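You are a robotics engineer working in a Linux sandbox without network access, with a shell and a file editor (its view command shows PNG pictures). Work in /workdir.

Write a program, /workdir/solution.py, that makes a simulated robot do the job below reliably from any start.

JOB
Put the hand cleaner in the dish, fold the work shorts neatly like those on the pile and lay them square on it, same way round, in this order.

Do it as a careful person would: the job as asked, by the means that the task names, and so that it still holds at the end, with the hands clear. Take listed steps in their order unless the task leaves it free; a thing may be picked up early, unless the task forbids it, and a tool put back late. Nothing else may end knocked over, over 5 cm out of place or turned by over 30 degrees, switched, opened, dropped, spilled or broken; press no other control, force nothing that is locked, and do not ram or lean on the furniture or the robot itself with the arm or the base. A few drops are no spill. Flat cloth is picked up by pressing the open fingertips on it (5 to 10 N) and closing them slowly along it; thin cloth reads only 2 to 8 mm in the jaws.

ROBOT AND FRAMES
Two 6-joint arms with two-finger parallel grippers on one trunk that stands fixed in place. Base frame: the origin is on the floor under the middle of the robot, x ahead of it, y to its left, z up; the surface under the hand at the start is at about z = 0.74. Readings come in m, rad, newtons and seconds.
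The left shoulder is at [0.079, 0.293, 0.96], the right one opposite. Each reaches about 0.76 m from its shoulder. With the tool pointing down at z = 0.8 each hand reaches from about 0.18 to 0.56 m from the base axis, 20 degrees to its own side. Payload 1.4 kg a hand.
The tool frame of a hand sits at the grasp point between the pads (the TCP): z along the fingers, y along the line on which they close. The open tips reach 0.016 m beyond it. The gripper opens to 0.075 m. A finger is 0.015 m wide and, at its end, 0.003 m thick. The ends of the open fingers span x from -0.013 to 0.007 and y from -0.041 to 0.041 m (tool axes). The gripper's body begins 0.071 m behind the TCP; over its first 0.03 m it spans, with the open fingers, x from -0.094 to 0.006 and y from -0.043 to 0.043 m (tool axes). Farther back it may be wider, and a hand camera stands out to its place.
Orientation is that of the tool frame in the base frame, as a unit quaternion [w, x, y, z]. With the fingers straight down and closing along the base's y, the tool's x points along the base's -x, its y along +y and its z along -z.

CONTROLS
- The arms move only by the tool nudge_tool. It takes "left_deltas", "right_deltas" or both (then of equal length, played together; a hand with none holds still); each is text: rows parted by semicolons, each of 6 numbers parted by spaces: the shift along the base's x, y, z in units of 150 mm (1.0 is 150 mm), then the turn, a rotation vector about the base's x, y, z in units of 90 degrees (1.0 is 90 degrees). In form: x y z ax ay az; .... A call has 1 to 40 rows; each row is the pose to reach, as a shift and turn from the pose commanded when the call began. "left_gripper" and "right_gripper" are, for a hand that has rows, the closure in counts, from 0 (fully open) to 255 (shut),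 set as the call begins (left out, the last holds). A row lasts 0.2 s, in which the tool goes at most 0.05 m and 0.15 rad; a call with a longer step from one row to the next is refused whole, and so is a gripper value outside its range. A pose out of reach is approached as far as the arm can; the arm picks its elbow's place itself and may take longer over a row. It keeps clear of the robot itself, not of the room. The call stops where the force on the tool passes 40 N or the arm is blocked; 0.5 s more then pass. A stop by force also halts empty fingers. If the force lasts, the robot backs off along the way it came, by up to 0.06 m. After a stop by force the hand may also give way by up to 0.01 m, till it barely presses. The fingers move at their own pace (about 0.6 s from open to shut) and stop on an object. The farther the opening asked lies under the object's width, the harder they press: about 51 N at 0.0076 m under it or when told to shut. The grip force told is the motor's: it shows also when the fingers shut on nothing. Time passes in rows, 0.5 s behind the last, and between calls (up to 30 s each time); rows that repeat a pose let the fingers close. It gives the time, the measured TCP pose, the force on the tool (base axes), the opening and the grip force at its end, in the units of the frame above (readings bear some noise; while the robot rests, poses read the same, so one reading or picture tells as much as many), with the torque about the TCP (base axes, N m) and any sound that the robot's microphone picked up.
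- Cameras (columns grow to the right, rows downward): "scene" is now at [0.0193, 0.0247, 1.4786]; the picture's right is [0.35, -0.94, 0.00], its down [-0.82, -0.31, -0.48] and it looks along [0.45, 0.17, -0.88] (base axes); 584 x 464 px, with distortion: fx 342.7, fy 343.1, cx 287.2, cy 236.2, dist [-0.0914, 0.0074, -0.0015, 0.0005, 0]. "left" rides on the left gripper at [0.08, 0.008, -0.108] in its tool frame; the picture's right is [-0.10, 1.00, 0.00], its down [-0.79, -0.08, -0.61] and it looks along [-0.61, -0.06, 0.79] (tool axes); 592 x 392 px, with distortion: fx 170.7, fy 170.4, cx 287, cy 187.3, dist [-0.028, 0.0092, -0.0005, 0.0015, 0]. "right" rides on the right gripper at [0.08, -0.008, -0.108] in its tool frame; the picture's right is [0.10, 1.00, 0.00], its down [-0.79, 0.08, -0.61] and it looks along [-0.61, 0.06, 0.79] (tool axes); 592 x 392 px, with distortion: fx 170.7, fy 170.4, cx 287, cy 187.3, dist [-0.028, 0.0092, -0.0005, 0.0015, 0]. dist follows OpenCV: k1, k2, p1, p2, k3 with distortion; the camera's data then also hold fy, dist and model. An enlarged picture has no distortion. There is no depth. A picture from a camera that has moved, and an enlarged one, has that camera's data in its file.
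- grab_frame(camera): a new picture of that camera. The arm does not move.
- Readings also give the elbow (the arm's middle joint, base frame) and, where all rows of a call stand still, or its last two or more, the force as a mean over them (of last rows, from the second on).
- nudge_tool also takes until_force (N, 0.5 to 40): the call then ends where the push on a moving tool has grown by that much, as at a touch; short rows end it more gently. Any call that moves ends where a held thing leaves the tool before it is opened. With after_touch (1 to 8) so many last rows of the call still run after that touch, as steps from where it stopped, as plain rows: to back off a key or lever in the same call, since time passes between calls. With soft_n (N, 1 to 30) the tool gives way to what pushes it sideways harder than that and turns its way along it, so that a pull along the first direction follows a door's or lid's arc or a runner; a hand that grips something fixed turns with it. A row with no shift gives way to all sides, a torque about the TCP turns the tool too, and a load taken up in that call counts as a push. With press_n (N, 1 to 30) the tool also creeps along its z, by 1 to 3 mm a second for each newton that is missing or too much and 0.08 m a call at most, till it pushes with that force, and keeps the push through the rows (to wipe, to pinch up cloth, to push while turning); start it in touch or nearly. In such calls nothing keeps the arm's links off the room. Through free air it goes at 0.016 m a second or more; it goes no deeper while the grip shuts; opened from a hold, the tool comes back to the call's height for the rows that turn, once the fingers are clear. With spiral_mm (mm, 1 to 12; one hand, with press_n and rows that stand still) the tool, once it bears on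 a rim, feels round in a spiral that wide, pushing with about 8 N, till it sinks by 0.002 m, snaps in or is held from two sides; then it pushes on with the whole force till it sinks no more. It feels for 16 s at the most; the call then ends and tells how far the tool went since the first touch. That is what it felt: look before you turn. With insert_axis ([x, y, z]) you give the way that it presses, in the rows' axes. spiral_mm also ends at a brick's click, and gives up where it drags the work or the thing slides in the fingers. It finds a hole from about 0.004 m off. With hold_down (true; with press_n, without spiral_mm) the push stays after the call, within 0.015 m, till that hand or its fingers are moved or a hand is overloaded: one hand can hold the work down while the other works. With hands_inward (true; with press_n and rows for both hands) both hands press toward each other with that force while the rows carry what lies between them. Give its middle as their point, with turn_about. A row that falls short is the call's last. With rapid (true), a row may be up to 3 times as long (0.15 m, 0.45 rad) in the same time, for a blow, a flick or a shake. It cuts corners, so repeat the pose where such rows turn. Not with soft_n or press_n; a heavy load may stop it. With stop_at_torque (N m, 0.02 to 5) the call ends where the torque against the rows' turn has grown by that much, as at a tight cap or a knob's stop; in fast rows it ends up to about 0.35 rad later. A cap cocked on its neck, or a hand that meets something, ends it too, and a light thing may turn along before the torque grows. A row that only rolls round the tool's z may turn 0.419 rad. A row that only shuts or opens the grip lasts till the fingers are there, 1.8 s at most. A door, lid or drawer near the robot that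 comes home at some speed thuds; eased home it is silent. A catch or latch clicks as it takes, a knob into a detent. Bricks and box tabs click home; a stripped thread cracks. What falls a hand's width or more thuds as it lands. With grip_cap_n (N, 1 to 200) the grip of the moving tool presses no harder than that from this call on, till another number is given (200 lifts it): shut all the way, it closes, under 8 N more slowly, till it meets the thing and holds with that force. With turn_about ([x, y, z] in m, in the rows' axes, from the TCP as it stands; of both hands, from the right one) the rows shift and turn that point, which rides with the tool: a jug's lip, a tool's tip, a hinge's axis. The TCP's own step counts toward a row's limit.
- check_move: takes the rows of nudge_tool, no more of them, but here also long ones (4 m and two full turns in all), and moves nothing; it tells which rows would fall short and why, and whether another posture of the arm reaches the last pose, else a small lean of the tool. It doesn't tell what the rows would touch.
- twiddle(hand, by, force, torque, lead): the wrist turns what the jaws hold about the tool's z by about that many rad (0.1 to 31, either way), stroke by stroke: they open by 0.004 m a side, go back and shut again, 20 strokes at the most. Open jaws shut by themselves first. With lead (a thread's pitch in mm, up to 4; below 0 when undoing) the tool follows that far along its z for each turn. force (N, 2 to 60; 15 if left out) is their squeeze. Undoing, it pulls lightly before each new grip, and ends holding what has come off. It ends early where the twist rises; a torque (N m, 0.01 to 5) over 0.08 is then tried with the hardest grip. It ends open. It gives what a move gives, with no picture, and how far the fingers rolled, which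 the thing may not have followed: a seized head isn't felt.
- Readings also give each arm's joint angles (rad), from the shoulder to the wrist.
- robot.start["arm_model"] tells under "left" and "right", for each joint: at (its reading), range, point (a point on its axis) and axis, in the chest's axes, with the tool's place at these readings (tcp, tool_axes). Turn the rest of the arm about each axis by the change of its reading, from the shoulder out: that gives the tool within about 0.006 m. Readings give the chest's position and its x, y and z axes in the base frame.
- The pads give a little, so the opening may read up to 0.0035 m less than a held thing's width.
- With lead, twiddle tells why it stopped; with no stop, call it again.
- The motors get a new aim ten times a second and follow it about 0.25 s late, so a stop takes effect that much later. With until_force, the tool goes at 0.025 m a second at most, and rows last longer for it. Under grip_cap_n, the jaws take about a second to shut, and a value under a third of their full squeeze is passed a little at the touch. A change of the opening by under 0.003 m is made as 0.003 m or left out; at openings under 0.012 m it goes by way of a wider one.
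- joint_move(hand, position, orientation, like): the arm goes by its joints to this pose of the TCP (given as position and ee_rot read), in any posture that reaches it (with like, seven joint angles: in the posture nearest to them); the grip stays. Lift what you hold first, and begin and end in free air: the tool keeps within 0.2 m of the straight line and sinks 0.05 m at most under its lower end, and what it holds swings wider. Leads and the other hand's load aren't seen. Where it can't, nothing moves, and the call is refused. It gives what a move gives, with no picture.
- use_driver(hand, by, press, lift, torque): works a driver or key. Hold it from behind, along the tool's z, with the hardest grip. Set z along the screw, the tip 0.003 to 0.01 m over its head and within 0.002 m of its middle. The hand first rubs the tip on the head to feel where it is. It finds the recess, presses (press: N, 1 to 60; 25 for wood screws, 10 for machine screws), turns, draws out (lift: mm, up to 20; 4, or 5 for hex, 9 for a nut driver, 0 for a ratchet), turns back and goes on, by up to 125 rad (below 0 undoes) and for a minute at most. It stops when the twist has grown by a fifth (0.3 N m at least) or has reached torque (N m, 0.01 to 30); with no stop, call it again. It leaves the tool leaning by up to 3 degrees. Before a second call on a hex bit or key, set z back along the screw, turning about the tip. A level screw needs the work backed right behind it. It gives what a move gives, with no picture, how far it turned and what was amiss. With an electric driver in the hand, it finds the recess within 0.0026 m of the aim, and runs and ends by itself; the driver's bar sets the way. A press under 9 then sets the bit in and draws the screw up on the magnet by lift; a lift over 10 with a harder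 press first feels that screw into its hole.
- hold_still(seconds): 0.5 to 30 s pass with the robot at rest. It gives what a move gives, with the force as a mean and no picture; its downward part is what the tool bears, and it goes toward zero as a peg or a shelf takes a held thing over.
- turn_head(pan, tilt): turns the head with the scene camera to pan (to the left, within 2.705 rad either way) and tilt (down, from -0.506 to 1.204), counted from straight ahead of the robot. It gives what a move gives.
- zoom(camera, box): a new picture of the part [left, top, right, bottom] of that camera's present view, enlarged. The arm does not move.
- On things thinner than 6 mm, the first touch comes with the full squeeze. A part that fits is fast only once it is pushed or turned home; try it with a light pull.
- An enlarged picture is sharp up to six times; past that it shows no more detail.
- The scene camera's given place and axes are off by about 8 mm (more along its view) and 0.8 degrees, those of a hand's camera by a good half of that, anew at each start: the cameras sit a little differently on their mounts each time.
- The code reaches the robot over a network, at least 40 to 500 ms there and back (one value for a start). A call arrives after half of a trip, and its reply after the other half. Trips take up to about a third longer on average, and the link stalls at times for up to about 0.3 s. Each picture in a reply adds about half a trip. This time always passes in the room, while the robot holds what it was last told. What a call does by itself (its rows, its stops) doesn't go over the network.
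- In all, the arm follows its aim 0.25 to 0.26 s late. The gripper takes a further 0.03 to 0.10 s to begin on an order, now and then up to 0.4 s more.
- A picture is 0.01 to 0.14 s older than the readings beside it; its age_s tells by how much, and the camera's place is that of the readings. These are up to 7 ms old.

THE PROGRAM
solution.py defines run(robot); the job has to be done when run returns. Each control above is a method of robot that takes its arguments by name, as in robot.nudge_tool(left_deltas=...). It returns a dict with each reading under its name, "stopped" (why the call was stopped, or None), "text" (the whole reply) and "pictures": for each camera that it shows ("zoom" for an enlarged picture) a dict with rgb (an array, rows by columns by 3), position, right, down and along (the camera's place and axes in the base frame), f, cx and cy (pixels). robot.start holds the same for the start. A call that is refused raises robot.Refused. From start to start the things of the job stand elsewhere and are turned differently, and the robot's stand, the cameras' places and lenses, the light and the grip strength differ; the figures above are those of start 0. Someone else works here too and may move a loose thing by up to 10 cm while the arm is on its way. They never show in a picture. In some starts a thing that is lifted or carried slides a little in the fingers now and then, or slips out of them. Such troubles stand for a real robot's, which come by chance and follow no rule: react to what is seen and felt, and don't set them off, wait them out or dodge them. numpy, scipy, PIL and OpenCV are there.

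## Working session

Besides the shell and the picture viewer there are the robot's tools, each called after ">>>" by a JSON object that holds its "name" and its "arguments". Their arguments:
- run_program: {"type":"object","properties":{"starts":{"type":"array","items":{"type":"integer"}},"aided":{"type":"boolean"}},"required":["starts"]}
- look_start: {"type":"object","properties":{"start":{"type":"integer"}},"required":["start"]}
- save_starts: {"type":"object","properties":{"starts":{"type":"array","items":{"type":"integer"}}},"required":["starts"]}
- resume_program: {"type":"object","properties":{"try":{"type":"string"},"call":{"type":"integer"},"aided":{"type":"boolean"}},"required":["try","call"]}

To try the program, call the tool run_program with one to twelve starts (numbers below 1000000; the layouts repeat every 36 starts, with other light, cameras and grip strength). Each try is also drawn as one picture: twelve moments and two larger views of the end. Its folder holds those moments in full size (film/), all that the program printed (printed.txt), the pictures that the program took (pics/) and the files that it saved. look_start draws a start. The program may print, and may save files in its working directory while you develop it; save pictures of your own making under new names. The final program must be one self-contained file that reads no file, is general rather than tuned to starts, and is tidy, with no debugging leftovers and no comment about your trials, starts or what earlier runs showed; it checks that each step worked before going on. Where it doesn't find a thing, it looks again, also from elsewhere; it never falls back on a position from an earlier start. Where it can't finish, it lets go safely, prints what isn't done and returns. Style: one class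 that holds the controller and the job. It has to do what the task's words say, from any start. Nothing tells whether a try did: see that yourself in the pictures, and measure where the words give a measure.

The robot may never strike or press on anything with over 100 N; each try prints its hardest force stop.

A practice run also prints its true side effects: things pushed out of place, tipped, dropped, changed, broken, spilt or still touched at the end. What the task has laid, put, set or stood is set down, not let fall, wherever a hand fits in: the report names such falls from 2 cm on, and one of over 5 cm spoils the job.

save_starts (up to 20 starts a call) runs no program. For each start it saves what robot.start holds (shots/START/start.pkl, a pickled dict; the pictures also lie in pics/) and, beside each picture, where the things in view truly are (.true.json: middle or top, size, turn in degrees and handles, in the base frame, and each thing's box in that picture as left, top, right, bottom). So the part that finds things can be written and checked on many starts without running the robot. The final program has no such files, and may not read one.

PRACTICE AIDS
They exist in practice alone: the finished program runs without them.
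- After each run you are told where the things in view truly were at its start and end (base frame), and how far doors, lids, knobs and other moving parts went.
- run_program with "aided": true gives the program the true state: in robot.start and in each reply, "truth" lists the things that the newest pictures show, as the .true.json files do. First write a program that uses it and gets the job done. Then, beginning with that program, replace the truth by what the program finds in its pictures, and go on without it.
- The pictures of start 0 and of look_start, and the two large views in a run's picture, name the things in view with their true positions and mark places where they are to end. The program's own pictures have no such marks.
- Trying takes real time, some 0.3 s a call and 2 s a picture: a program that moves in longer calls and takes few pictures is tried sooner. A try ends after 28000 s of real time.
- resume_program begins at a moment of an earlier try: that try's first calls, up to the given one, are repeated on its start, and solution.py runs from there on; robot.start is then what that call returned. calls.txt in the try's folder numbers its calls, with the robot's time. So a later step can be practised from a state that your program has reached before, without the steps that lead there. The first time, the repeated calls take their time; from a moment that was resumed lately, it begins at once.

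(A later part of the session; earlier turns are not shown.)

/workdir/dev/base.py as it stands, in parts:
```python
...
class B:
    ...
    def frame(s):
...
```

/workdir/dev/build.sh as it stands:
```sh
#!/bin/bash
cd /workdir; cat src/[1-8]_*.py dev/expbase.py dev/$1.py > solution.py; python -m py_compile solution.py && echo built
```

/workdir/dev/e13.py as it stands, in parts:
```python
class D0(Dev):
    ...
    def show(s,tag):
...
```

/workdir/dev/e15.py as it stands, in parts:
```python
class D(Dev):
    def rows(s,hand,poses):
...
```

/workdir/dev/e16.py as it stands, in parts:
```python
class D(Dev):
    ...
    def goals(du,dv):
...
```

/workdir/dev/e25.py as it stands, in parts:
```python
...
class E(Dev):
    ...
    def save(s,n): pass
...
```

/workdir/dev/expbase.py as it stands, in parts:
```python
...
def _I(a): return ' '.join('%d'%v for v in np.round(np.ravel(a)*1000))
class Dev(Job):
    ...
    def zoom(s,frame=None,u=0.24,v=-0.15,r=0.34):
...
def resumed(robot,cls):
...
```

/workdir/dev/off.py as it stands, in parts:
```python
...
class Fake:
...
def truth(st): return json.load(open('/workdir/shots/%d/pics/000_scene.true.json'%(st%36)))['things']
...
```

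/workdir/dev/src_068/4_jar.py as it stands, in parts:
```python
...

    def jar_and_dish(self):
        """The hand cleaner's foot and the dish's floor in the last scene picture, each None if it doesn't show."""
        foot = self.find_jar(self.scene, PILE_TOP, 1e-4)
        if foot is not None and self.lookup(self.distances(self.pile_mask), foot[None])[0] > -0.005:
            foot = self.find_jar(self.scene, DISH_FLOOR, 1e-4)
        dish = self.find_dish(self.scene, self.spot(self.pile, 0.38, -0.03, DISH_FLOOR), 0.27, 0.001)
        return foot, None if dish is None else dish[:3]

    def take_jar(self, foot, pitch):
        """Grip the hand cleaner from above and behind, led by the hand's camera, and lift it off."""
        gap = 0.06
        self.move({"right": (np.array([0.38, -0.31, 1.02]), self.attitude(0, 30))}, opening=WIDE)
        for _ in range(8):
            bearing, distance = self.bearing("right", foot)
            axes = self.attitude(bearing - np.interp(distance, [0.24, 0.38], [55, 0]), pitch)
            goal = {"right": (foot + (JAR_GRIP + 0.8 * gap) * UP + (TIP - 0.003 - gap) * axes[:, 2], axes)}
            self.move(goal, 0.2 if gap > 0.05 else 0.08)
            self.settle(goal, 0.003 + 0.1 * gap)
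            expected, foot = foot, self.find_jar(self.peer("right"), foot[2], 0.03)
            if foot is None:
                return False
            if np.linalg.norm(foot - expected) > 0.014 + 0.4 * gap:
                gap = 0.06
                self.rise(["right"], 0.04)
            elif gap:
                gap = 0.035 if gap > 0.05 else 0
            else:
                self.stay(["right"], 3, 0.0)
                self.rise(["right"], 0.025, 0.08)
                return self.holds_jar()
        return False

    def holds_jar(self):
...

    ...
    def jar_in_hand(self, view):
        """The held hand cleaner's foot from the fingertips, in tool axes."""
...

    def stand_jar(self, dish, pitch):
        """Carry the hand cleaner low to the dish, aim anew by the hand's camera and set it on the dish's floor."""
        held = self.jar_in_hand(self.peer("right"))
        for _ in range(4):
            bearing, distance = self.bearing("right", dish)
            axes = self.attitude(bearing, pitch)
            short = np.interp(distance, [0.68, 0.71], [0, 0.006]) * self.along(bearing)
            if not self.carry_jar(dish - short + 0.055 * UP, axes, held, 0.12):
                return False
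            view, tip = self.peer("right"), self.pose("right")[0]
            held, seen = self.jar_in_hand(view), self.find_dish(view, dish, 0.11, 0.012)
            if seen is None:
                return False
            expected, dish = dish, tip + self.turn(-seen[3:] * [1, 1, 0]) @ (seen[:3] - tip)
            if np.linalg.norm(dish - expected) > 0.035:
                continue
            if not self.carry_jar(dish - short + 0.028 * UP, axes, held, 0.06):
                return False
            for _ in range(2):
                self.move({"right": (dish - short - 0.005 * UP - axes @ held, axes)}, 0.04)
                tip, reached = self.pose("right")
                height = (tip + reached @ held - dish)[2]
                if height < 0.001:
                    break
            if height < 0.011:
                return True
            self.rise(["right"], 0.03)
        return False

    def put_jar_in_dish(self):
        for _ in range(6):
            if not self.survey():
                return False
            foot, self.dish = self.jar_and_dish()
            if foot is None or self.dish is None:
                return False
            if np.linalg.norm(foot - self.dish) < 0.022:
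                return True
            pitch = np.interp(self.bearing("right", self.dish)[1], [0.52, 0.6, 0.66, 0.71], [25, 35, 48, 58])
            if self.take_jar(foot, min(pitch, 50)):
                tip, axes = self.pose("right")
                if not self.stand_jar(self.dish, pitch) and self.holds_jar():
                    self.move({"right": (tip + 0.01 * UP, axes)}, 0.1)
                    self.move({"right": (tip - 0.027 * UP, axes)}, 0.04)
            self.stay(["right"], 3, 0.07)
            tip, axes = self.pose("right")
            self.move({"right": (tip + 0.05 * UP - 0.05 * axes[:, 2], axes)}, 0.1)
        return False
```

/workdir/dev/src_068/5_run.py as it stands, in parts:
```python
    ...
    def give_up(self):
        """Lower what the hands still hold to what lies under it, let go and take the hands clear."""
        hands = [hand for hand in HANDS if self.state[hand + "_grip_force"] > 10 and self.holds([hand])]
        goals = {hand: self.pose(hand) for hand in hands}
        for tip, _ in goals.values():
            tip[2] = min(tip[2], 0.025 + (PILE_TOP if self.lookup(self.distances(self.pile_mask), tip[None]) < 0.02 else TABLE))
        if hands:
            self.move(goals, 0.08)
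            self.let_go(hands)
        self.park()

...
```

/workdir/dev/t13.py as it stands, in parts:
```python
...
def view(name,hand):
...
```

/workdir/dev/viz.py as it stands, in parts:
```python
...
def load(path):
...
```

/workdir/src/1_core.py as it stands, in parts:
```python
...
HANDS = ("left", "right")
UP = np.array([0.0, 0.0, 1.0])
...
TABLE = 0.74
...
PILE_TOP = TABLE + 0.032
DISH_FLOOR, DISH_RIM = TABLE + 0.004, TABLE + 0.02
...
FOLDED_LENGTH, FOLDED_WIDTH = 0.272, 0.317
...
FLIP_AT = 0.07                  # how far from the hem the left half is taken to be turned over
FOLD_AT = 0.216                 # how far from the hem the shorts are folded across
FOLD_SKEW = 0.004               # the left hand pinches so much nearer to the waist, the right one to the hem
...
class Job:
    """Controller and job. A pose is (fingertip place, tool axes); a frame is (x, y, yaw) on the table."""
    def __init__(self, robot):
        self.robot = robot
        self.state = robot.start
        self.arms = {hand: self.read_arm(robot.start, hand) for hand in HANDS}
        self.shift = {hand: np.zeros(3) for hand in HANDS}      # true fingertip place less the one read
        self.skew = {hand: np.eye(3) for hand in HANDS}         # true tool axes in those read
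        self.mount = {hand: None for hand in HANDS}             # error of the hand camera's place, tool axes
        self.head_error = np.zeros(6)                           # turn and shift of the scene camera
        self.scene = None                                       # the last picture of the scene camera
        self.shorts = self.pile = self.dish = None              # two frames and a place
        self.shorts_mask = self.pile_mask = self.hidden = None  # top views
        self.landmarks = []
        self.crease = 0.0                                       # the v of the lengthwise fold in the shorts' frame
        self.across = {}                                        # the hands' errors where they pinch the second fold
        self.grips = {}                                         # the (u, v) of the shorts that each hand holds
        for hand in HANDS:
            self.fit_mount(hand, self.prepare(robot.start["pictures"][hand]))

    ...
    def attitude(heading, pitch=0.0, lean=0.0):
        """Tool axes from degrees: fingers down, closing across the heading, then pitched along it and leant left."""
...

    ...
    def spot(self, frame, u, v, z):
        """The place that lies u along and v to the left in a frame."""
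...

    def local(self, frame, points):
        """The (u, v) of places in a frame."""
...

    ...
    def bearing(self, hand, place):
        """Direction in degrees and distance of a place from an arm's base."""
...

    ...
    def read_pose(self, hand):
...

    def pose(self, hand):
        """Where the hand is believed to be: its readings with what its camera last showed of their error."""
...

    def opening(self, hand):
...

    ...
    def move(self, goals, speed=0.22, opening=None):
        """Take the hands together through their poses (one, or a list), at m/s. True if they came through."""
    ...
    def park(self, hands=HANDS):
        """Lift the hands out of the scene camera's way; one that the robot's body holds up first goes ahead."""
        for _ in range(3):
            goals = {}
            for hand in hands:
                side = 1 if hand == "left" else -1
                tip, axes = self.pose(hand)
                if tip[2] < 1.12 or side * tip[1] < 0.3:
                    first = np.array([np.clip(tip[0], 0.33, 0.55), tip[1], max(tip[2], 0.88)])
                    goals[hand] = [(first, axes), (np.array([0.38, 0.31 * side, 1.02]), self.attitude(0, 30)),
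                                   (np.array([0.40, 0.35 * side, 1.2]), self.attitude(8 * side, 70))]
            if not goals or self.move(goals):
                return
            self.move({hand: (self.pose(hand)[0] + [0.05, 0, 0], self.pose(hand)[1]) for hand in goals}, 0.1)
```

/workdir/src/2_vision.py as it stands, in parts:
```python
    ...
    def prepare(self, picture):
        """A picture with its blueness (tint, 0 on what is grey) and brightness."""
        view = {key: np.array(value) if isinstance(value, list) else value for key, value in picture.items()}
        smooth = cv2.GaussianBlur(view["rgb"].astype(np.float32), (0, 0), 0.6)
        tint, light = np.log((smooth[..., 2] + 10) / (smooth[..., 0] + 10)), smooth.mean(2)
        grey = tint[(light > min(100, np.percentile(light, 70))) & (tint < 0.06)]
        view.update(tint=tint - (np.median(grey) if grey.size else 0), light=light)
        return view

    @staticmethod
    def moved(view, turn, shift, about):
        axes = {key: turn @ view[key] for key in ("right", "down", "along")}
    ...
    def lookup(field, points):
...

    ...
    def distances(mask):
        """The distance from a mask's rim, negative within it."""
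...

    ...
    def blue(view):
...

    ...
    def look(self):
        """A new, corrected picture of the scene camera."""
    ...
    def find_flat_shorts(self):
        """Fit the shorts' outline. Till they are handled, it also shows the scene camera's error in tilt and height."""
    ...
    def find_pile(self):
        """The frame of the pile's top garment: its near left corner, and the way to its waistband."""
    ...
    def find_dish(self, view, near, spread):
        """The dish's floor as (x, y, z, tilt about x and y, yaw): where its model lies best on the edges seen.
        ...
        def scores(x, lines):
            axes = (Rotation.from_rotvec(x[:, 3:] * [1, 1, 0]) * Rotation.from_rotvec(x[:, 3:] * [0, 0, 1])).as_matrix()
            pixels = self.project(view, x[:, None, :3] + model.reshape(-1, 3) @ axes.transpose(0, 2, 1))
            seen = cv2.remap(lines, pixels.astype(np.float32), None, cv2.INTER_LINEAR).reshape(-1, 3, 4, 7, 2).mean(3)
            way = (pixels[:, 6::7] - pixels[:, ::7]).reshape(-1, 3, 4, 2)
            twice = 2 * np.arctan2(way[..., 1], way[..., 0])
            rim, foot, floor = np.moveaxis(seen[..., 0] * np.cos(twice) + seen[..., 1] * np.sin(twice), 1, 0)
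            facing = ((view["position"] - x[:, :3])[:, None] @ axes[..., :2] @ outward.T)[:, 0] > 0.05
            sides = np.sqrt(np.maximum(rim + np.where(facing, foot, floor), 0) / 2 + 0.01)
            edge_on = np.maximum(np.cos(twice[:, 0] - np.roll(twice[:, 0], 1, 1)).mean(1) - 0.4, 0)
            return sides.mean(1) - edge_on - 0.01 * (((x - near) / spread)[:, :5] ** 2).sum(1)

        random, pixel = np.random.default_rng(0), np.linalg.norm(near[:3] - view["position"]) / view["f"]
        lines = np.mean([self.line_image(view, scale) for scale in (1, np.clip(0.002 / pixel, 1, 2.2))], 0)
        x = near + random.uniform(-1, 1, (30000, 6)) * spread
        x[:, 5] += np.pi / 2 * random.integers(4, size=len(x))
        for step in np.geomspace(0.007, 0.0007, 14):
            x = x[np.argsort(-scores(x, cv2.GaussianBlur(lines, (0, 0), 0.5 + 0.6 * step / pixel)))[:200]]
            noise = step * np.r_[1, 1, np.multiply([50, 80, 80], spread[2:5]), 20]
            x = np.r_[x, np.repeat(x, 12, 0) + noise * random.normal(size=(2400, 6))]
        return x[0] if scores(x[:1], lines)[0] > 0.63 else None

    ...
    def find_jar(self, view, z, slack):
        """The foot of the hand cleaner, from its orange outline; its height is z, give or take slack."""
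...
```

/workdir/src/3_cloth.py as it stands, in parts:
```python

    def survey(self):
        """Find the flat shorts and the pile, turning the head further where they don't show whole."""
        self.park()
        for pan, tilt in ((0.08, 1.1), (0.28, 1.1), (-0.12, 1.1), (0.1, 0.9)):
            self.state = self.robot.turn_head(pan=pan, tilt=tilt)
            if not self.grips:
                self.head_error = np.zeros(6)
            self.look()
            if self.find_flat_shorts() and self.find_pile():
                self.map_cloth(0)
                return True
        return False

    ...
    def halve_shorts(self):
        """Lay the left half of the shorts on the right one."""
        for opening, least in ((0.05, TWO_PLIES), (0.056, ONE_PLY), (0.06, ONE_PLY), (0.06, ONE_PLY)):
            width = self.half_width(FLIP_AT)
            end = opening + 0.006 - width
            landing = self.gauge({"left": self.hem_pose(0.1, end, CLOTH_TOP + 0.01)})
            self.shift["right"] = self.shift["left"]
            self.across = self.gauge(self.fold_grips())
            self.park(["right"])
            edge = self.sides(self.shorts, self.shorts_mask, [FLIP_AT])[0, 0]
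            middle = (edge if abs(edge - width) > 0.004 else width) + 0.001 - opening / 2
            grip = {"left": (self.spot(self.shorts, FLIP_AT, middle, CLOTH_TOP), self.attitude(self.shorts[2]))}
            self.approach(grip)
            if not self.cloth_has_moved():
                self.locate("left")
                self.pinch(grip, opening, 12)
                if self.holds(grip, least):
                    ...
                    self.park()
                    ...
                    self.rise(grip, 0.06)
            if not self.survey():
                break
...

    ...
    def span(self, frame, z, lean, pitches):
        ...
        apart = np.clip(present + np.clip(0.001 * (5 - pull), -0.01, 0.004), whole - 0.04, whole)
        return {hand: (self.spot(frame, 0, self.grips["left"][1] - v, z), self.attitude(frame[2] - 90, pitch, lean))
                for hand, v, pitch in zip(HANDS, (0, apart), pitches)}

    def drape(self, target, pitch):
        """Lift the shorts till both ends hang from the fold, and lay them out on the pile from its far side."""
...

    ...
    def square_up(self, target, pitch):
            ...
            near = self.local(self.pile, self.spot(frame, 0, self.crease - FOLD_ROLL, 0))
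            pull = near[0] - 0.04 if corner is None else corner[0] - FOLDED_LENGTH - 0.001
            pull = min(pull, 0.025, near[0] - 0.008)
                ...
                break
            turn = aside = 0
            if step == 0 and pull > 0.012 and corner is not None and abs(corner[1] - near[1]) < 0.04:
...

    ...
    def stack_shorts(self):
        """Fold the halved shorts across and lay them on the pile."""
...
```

View /workdir/pics/a.png

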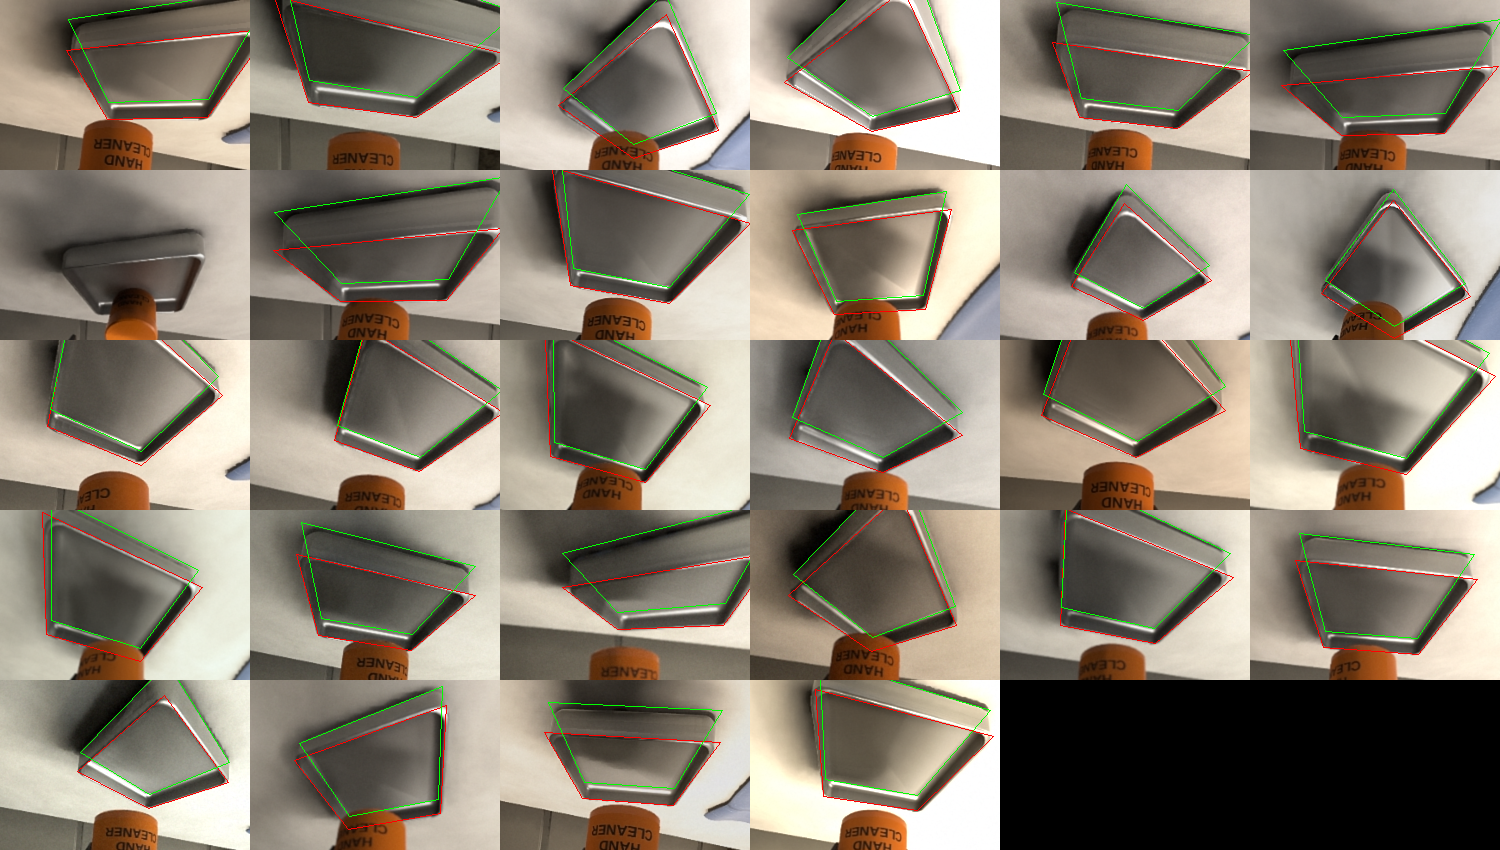

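```bash
cd /workdir; python - <<'E'
p='src/2_vision.py'; s=open(p).read()
s=s.replace("0.01 * (((x - near) / spread)[:, :5] ** 2).sum(1)","((x - near) / spread) ** 2 @ [0.04, 0.04, 0.02, 0.01, 0.01, 0]")
s=s.replace("np.multiply([50, 80, 80], spread[2:5])","np.multiply([35, 80, 80], spread[2:5])")
open(p,'w').write(s)
p='src/4_jar.py'; s=open(p).read()
s=s.replace('''        dish = self.find_dish(self.scene, self.spot(self.pile, 0.38, -0.03, DISH_FLOOR), 0.27, 0.001)
        return foot, None if dish is None else dish[:3]
''','''        beyond = np.r_[self.spot(self.pile, 0.38, -0.03, DISH_FLOOR), 0, 0, 0]
        return foot, self.find_dish(self.scene, beyond, [0.27, 0.27, 0.001, 0.005, 0.005, np.pi / 4])
''')
s=s.replace('''    def stand_jar(self, dish, pitch):''','''    def stand_jar(self, dish, yaw, pitch):''')
s=s.replace('''            held, seen = self.jar_in_hand(view), self.find_dish(view, dish, 0.11, 0.012)
''','''            held = self.jar_in_hand(view)
            seen = self.find_dish(view, np.r_[dish, 0, 0, yaw], [0.11, 0.11, 0.02, 0.06, 0.06, 0.2])
''')
open(p,'w').write(s)
E
cd dev; export OMP_NUM_THREADS=1; python t50.py "[0.11,0.11,0.02,0.06,0.06,0.2]" | tr '\n' ';'
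cat > t51.py <<'E'
from off import *
from multiprocessing import Pool
import re
def one(f):
    st=int(re.search(r'(?:start|shots/)(\d+)',f).group(1)); j=Job(Fake(st)); j.robot.pic=load(f[:-4]); j.look()
    T={t['name']:t for t in truth(st)}; 
    if 'shots' in f: T={t['name']:t for t in json.load(open(f[:-4]+'.true.json'))['things']}
    if not (j.find_flat_shorts() and j.find_pile()): return st,'noshorts'
    foot,d=j.jar_and_dish()
    e=lambda p,n:'none' if p is None else '?' if n not in T else '%.0f'%(1000*np.linalg.norm(p[:2]-np.array(T[n].get('centre',T[n].get('top')))[:2]))
    return st,e(foot,'hand cleaner')+'/'+e(d,'dish')
fs=[sorted(glob.glob(d+'/pics/*scene.png'))[1] for d in sorted(glob.glob('/workdir/runs/017*')+glob.glob('/workdir/runs/09[0145]*'))]
with Pool(2) as P: print(*['%d:%s'%r for r in P.map(one,fs)])
E
python t51.py
```

```text
47 8 3 2 | 8 3 1 | 8 2 2;45 6 -6 2 | 6 -6 2 | 6 -6 2;44 7 15 14 | 7 15 14 | 7 15 15;42 11 -2 -2 | 11 -2 -1 | 11 -1 -2;38 14 9 5 | 15 9 6 | 14 9 6;37 6 5 20 | 5 4 20 | 6 3 20;37 nan nan nan | nan nan nan | nan nan nan;37 8 4 20 | 8 4 20 | 7 4 20;36 -3 -1 2 | -0 -2 1 | -1 -1 1;32 4 3 -3 | 3 4 -3 | 3 3 -3;26 19 4 -14 | 19 4 -15 | 18 4 -14;21 6 16 4 | 6 16 4 | 5 15 4;20 -7 -13 -10 | -8 -13 -10 | -8 -13 -10;16 -2 -1 -10 | -1 -2 -11 | -2 -2 -10;14 1 -7 -1 | 1 -6 -1 | 1 -7 -1;3 8 4 -2 | 9 4 -3 | 9 4 -3;24 -6 -4 -11 | -5 -5 -12 | -5 -5 -12;17 1 4 1 | 1 3 0 | 1 3 1;5 1 -5 0 | 1 -6 0 | 1 -5 -0;4 5 10 13 | 6 10 13 | 5 10 13;35 4 7 4 | 4 8 4 | 5 7 4;12 2 -2 5 | 2 -2 5 | 6 -4 2;34 9 -2 -2 | 11 -5 -3 | 12 -6 -4;29 7 -3 1 | 7 -4 1 | 7 -3 1;10 13 10 -13 | 13 10 -12 | 14 10 -13;28 0 4 1 | 0 4 1 | -1 3 3;25 -2 1 1 | -2 2 0 | -2 2 1;0 -1 8 -3 | -1 9 -2 | -0 4 -2;0:8/9 13:8/10 15:15/18 17:26/27 20:11/10 25:9/14 28:5/1 31:18/18 34:16/17 35:14/20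 5:13/16 7:16/16 17:26/28 20:12/12 21:10/11 24:13/14 26:14/12 3:10/12 4:7/12 5:12/15 17:26/28 20:12/12 21:10/11 24:13/12 26:16/14 3:10/12 14:14/15 16:19/22 20:12/11 21:10/10 26:15/14 32:2/4 36:13/13 37:6/9 38:11/14 42:8/3 43:12/16 44:5/6 45:15/18 47:17/20
```

```bash
cd /workdir; python - <<'E'
p='src/4_jar.py'; s=open(p).read()
old=s[s.index('    def jar_and_dish(self):'):s.index('    def take_jar(')]
new='''    def find_jar_and_dish(self):
        """Note the hand cleaner's foot and the dish's floor in the last scene picture. True if both show."""
        self.jar = self.find_jar(self.scene, PILE_TOP, 1e-4)
        if self.jar is not None and not self.over_pile(self.jar, -0.005):
            self.jar = self.find_jar(self.scene, DISH_FLOOR, 1e-4)
        beyond = np.r_[self.spot(self.pile, 0.38, -0.03, DISH_FLOOR), 0, 0, 0]
        self.dish = self.find_dish(self.scene, beyond, [0.27, 0.27, 0.001, 0.005, 0.005, np.pi / 4])
        return self.jar is not None and self.dish is not None

'''
s=s.replace(old,new)
old=s[s.index('            if not self.survey():'):s.index('                    self.move({"right": (tip + 0.01 * UP')]
new='''            if not self.survey(self.find_jar_and_dish):
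                return False
            if np.linalg.norm(self.jar - self.dish[:3]) < 0.022:
                return True
            pitch = np.interp(self.bearing("right", self.dish)[1], [0.52, 0.6, 0.66, 0.71], [25, 35, 48, 58])
            if self.take_jar(self.jar, min(pitch, 50)):
                tip, axes = self.pose("right")
                if not self.stand_jar(self.dish[:3], self.dish[5], pitch) and self.holds_jar():
'''
s=s.replace(old,new)
open(p,'w').write(s)
p='src/3_cloth.py'; s=open(p).read()
s=s.replace('''    def survey(self):
        """Find the flat shorts and the pile, turning the head further where they don't show whole."""''','''    def survey(self, *finders):
        """Find the flat shorts, the pile and what else is sought, turning the head further where they don't show."""''')
s=s.replace('''            if self.find_flat_shorts() and self.find_pile():''','''            if all(find() for find in (self.find_flat_shorts, self.find_pile, *finders)):''')
open(p,'w').write(s)
p='src/2_vision.py'; s=open(p).read()
s=s.replace('''    @staticmethod
    def half_width(u):''','''    def over_pile(self, place, margin):
        return self.pile_mask is not None and self.lookup(self.distances(self.pile_mask), place[None])[0] < margin

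    @staticmethod
    def half_width(u):''')
open(p,'w').write(s)
p='src/5_run.py'; s=open(p).read()
s=s.replace("(PILE_TOP if self.lookup(self.distances(self.pile_mask), tip[None]) < 0.02 else TABLE)","(PILE_TOP if self.over_pile(tip, 0.02) else TABLE)")
open(p,'w').write(s)
p='src/1_core.py'; s=open(p).read()
s=s.replace("        self.shorts = self.pile = self.dish = None              # two frames and a place\n","        self.shorts = self.pile = None                          # frames\n        self.jar = self.dish = None\n")
open(p,'w').write(s)
E
cd dev; cat > t52.py <<'E'
from off import *
j=Job.__new__(Job); d='/workdir/runs/095_start47/pics/'
a,b=(j.prepare(load(d+n+'_scene')) for n in ('070','074'))
new=j.blue(b)&~ndimage.binary_dilation(j.blue(a),iterations=4); print(new.sum())
im=b['rgb'].copy(); im[new]=(255,0,0); Image.fromarray(np.hstack([a['rgb'],b['rgb'],im])).save('/workdir/pics/a.png')
E
python t52.py
```

```text
571
```

View /workdir/pics/a.png

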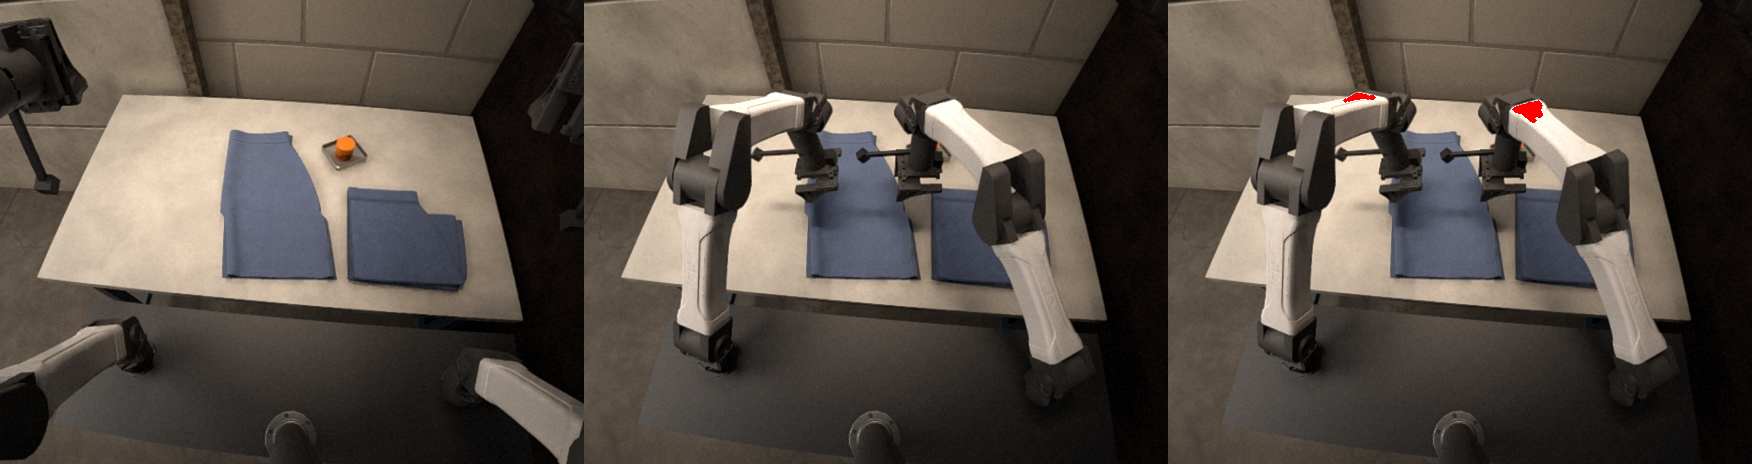

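```bash
cd /workdir; python - <<'E'
p='src/2_vision.py'; s=open(p).read()
s=s.replace('''        view.update(tint=tint - (np.median(grey) if grey.size else 0), light=light)
''','''        unclipped = np.interp(smooth.min(2), [195, 235], [1, 0])
        view.update(tint=unclipped * (tint - (np.median(grey) if grey.size else 0)), light=light)
''')
s=s.replace('"""A picture with its blueness (tint, 0 on what is grey) and brightness."""','"""A picture with its blueness (tint, 0 on what is grey or overexposed) and brightness."""')
open(p,'w').write(s)
E
cd dev; python t52.py; python - <<'E'
import json
for t in json.load(open('/workdir/shots/9/pics/000_scene.true.json'))['things']: print(t)
E
ls ../runs/095_start45/pics | tail -4
```

```text
1
{'name': 'hand cleaner', 'centre': [0.378, -0.232, 0.798], 'size': [0.055, 0.055, 0.052], 'yaw': -94.0, 'tilt': 0, 'foot_top_z': [0.772, 0.824], 'box': [441, 297, 476, 330]}
{'name': 'dish', 'top': [0.697, -0.051, 0.744], 'size': [0.098, 0.088], 'yaw': -79.0}
{'name': 'blue work shorts', 'centre': [0.468, 0.29, 0.743], 'corners': [[0.247, -0.039, 0.746], [0.72, 0.104, 0.747], [0.699, 0.497, 0.751], [0.214, 0.594, 0.746]], 'top_z': 0.758, 'own_corners': [[0.214, 0.594, 0.746], [0.247, -0.039, 0.746], [0.72, 0.104, 0.747], [0.699, 0.497, 0.751]], 'lies_open': 1.0, 'neck': [0.71, 0.302, 0.742], 'box': [138, 142, 364, 342]}
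{'name': 'folded blue shorts', 'centre': [0.378, -0.276, 0.764], 'size': [0.317, 0.278, 0.016], 'yaw': -93.0, 'tilt': 0, 'foot_top_z': [0.756, 0.772], 'box': [387, 269, 538, 414]}
{'name': 'folded blue shorts', 'centre': [0.358, -0.273, 0.748], 'size': [0.317, 0.278, 0.016], 'yaw': -96.0, 'tilt': 0, 'foot_top_z': [0.737, 0.758], 'box': [381, 282, 512, 418]}
106_scene.json
106_scene.png
120_zoom.json
120_zoom.png
```

```bash
cd /workdir; cat > dev/e26.py <<'E'

class E(Dev):
    def send(s,rows,*a,**k):
        b={h:s.read_pose(h)[0] for h in rows}
        Dev.send(s,rows,*a,**k)
        if not hasattr(s,'lag'): s.lag={h:np.zeros(3) for h in HANDS}
        print('\n %d'%s.robot.n,end='')
        for h in rows:
            s.lag[h]=s.lag[h]+rows[h][-1][0]-s.read_pose(h)[0]
            t,ax=s.pose(h)
            print(' %s at %s z%d lag %s F %s lean %d op%.1f|'%(h[0],_I(s.local(s.pile,t)),t[2]*1000,_I(s.lag[h]),np.round(s.state[h+'_ft_force']).astype(int),np.degrees(np.arcsin(ax[0,2])),s.opening(h)*1000),end='')
    def take_fold(s):
        s.nspan=0; return True
    def save(s,n): pass
    def smooth_fold(s,*a):
        s.robot.zoom(camera='scene',box=[250,130,500,340]); raise SystemExit
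def run(robot):
    try: resumed(robot,E).stack_shorts()
    except SystemExit: pass
E
dev/build.sh e26
```

```text
built
```

>>> {"name": "resume_program", "arguments": {"try": "095_start44", "call": 71, "aided": true}}

```text
start 44: the program ran to its end; ended at 155 s after 51 calls; force stops 0; side effects: work shorts is still touched; picture: runs/100_start44/film.png
truly, at the start (base frame, m): hand cleaner middle [0.371, -0.239, 0.798], turned -90.0 degrees; dish top [0.637, -0.09, 0.744], turned -113.0 degrees; blue work shorts middle [0.468, 0.24, 0.743], its own corners (two of the hem, then the upper outer ends) [[0.214, 0.544, 0.746], [0.247, -0.089, 0.746], [0.72, 0.054, 0.747], [0.699, 0.447, 0.751]], the middle of its top edge [0.71, 0.252, 0.742], 100% lying open; folded blue shorts middle [0.375, -0.283, 0.764], turned -89.0 degrees; folded blue shorts middle [0.355, -0.286, 0.748], turned -92.0 degrees; dish middle [0.637, -0.09, 0.75], turned -113.0 degrees
truly, at the end (base frame, m): hand cleaner middle [0.641, -0.091, 0.77], turned -61.0 degrees; dish top [0.637, -0.09, 0.744], turned -113.0 degrees; blue work shorts middle [0.353, -0.245, 0.783], its own corners (two of the hem, then the upper outer ends) [[0.406, -0.423, 0.773], [0.407, -0.438, 0.775], [0.488, -0.32, 0.775], [0.477, -0.308, 0.791]], the middle of its top edge [0.496, -0.124, 0.786], 27% lying open; folded blue shorts middle [0.374, -0.283, 0.764], turned -89.0 degrees; folded blue shorts middle [0.355, -0.286, 0.748], turned -92.0 degrees; dish middle [0.637, -0.09, 0.75], turned -113.0 degrees
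14 F [0 3 0] lean 59 op7.3|
 5 l at 296 -36 z1048 lag 11 -2 2 F [-6  6 -1] lean 60 op7.6| r at 297 -260 z1043 lag 15 8 20 F [-7  3 -2] lean 69 op7.2|
 6 l at 301 -37 z1051 lag 10 -1 0 F [-7  6 -3] lean 60 op7.6| r at 301 -260 z1052 lag 14 10 17 F [-3  2 -2] lean 70 op7.2|
 7 l at 298 -35 z1006 lag 7 -2 -7 F [-2  2  0] lean 60 op7.6| r at 297 -258 z1005 lag 11 10 12 F [-1  1  1] lean 70 op7.2|
 8 l at 269 -37 z954 lag 4 -1 -6 F [ 5 -8 -1] lean 56 op7.6| r at 268 -257 z958 lag 9 9 9 F [1 1 2] lean 65 op7.2|
 9 l at 202 -37 z909 lag 2 -1 -1 F [ 2 -4 -2] lean 45 op7.6| r at 201 -257 z918 lag 8 7 6 F [3 0 1] lean 50 op7.0|
 10 l at 142 -39 z871 lag -1 2 -2 F [ 2 -4 -3] lean 32 op7.6| r at 141 -258 z872 lag 6 6 3 F [ 6  0 -2] lean 35 op7.0|
 11 l at 93 -40 z839 lag 2 6 -16 F [-3  3 -1] lean 14 op7.5| r at 93 -257 z825 lag 8 5 2 F [-4  2  0] lean 15 op6.9|
 13 l at 66 -41 z811 lag -7 11 -30 F [1 3 5] lean 32 op7.6| r at 63 -259 z800 lag 4 7 -2 F [2 5 1] lean 23 op6.9|
 15 l at 63 -42 z808 lag -12 17 -41 F [ 2 -1  5] lean 33 op7.8| r at 59 -259 z798 lag 3 8 -3 F [2 4 2] lean 23 op6.9|
 17 l at 62 -42 z806 lag -15 23 -51 F [ 2 -2  7] lean 33 op7.9| r at 58 -259 z797 lag 3 8 -3 F [2 3 2] lean 23 op6.9|
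 20 l at 64 -41 z804 lag -21 27 -59 F [ 1 -2  7] lean 31 op8.1| r at 59 -258 z795 lag 2 9 -1 F [ 1 -1 -2] lean 22 op6.9| band 303 2 at 64 -41 59 -258;
 26 l at 62 -43 z805 lag -50 39 -67 F [ 3 -4  8] lean 15 op8.3| r at 39 -255 z798 lag -6 11 -3 F [ 1  0 -2] lean 15 op6.9|
 30 l at 51 -45 z804 lag -67 52 -74 F [ 4  3 11] lean 6 op8.3| r at 31 -252 z796 lag -6 14 -2 F [-3 -1  0] lean 5 op6.9|
 33 l at 48 -45 z802 lag -80 65 -80 F [ 7  0 14] lean 2 op8.4| r at 29 -248 z796 lag -5 18 -1 F [-1 -2 -2] lean 1 op6.9| !36 stopped in row 2 (left hand): the arm was blocked; the commanded pose is now the measured one;
 36 l at 59 -47 z809 lag -105 80 -93 F [ 1 -1  2] lean 2 op7.6| r at 33 -243 z797 lag -7 21 -1 F [0 0 0] lean -1 op6.7| band 289 -18 at 59 -47 33 -243;
 39 l at 28 -44 z807 lag -115 92 -104 F [ 5 -6  3] lean 19 op7.9| r at 17 -239 z798 lag -9 26 -3 F [ 3 -2  0] lean 10 op6.7|
 43 l at 25 -42 z806 lag -122 102 -113 F [ 3 -2  4] lean 12 op7.9| r at 15 -231 z796 lag -9 26 -3 F [ 1 -4 -1] lean 9 op6.7|
 45 l at 19 -39 z805 lag -123 109 -121 F [0 6 6] lean 10 op7.9| r at 13 -225 z796 lag -8 26 -2 F [ 4 -3 -2] lean 8 op6.7|
 49 l at 21 -39 z803 lag -126 116 -127 F [2 0 8] lean 2 op7.9| r at 14 -222 z795 lag -7 24 -1 F [-3 -2  2] lean 3 op6.7| band None at 21 -39 14 -222;
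```

```bash
cd /workdir/dev; python - <<'E'
from off import *
np.set_printoptions(precision=0,suppress=True)
for d in sorted(glob.glob('/workdir/runs/09[45]*/held.pkl')):
    S=pickle.load(open(d,'rb')); print(d[14:26],*[(h[0],S['shift'][h]*1000,np.degrees(Rotation.from_matrix(S['skew'][h]).as_rotvec()),S['mount'][h]*1000) for h in HANDS])
E
ls ../runs/100_start44/pics
```

```text
094_start14/ ('l', array([10.,  9.,  0.]), array([ 3., -1., -1.]), array([3., 1., 2.])) ('r', array([5., 7., 1.]), array([-0.,  0., -4.]), array([ 2., 10., -0.]))
094_start16/ ('l', array([19., -8.,  2.]), array([ 1., -0., -1.]), array([-2.,  1., -5.])) ('r', array([ 14., -14.,   2.]), array([-4.,  1., -2.]), array([ 2., -1.,  5.]))
094_start20/ ('l', array([ 8., -4.,  2.]), array([0., 3., 1.]), array([ 7., -1., -2.])) ('r', array([ 1., -4.,  3.]), array([-5.,  2.,  3.]), array([ 0.,  3., 11.]))
094_start21/ ('l', array([12., -7.,  4.]), array([-2., -1., -1.]), array([-3.,  1.,  6.])) ('r', array([  1., -13.,  -3.]), array([ 2., -4., -2.]), array([ 2., -2., -2.]))
094_start26/ ('l', array([12., -6.,  2.]), array([1., 2., 2.]), array([-3.,  1.,  8.])) ('r', array([  4., -11.,   6.]), array([-4.,  5., -2.]), array([15., -1., -5.]))
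094_start32/ ('l', array([2., 0., 6.]), array([-2., -2.,  3.]), array([ 6., -3.,  2.])) ('r', array([-6.,  1.,  1.]), array([-2., -0.,  0.]), array([2., 1., 0.]))
095_start36/ ('l', array([11., -2.,  5.]), array([-0.,  2.,  0.]), array([-1., -2., -1.])) ('r', array([16., -5., -4.]), array([ 0., -0., -0.]), array([0., 2., 2.]))
095_start37/ ('l', array([4., 4., 2.]), array([1., 4., 1.]), array([-1.,  0.,  5.])) ('r', array([  2., -15.,  -4.]), array([ 3., -3.,  3.]), array([ 4., -1., -2.]))
095_start38/ ('l', array([10., -2.,  6.]), array([-3.,  1., -2.]), array([ 2., -6.,  1.])) ('r', array([  3., -10.,  -0.]), array([-0.,  1., -1.]), array([  8.,  -0., -10.]))
095_start42/ ('l', array([-2., -3.,  5.]), array([ 0., -1., -2.]), array([ 5., -6.,  6.])) ('r', array([-5., -6.,  0.]), array([-1., -1., -1.]), array([ 4.,  5., -6.]))
095_start44/ ('l', array([1., 8., 5.]), array([ 4.,  0., -3.]), array([ 9., -7.,  2.])) ('r', array([ -4., -11.,  -1.]), array([ 2., -1., -0.]), array([ 8., -2.,  5.]))
095_start45/ ('l', array([18., -5.,  4.]), array([-1., -1.,  2.]), array([ 3., -0.,  6.])) ('r', array([  8., -12.,  -1.]), array([-2.,  2.,  3.]), array([4., 4., 4.]))
095_start47/ ('l', array([ 14., -13.,   1.]), array([ 1., -1., -2.]), array([-5.,  1.,  3.])) ('r', array([  4., -14.,   4.]), array([ 0., -0., -0.]), array([2., 7., 1.]))
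088_zoom.json
088_zoom.png
113_scene.json
113_scene.png
130_scene.json
130_scene.png
143_scene.json
143_scene.png
144_zoom.json
144_zoom.png
```

View /workdir/runs/100_start44/pics/144_zoom.png

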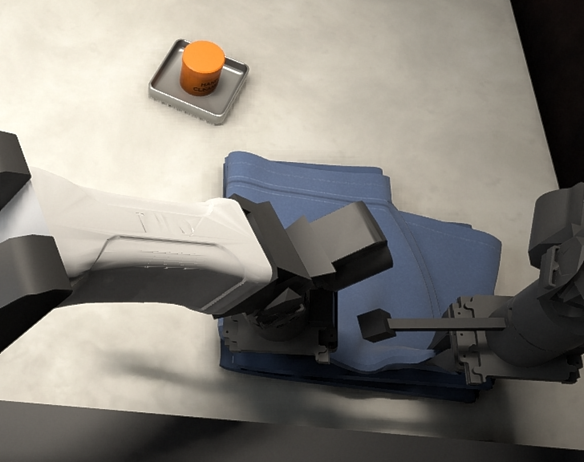

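```bash
cd /workdir; python - <<'E'
p='src/3_cloth.py'; s=open(p).read()
old=s[s.index('        return {hand: (self.spot(frame, 0, self.grips["left"][1] - v, z)'):s.index('    def drape(')]
new='''        goals = {}
        for hand, v, pitch in zip(HANDS, (0, apart), pitches):
            height = self.pose(hand)[0][2]      # a hand that rests just over its height is not forced down
            place = self.spot(frame, 0, self.grips["left"][1] - v, height if 0 < height - z < 0.02 else z)
            goals[hand] = place, self.attitude(frame[2] - 90, pitch, lean)
        return goals

'''
s=s.replace(old,new)
old=s[s.index('            pull = near[0] - 0.04 if corner'):s.index('            turn = aside = 0')]
new='''            lag = max(self.local(frame, self.pose("left")[0])[0], 0)
            pull = near[0] + lag - 0.04 if corner is None else corner[0] - FOLDED_LENGTH - 0.001
            if min(pull, near[0] + lag - 0.008) < 0.005:
                break
            pull = max(min(pull - lag, 0.025, near[0] - 0.008), 0)
'''
s=s.replace(old,new)
open(p,'w').write(s)
p='src/1_core.py'; s=open(p).read()
s=s.replace("FOLD_AT = 0.216 ","FOLD_AT = 0.21  ")
open(p,'w').write(s)
E
dev/build.sh f1
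```

```text
built
```

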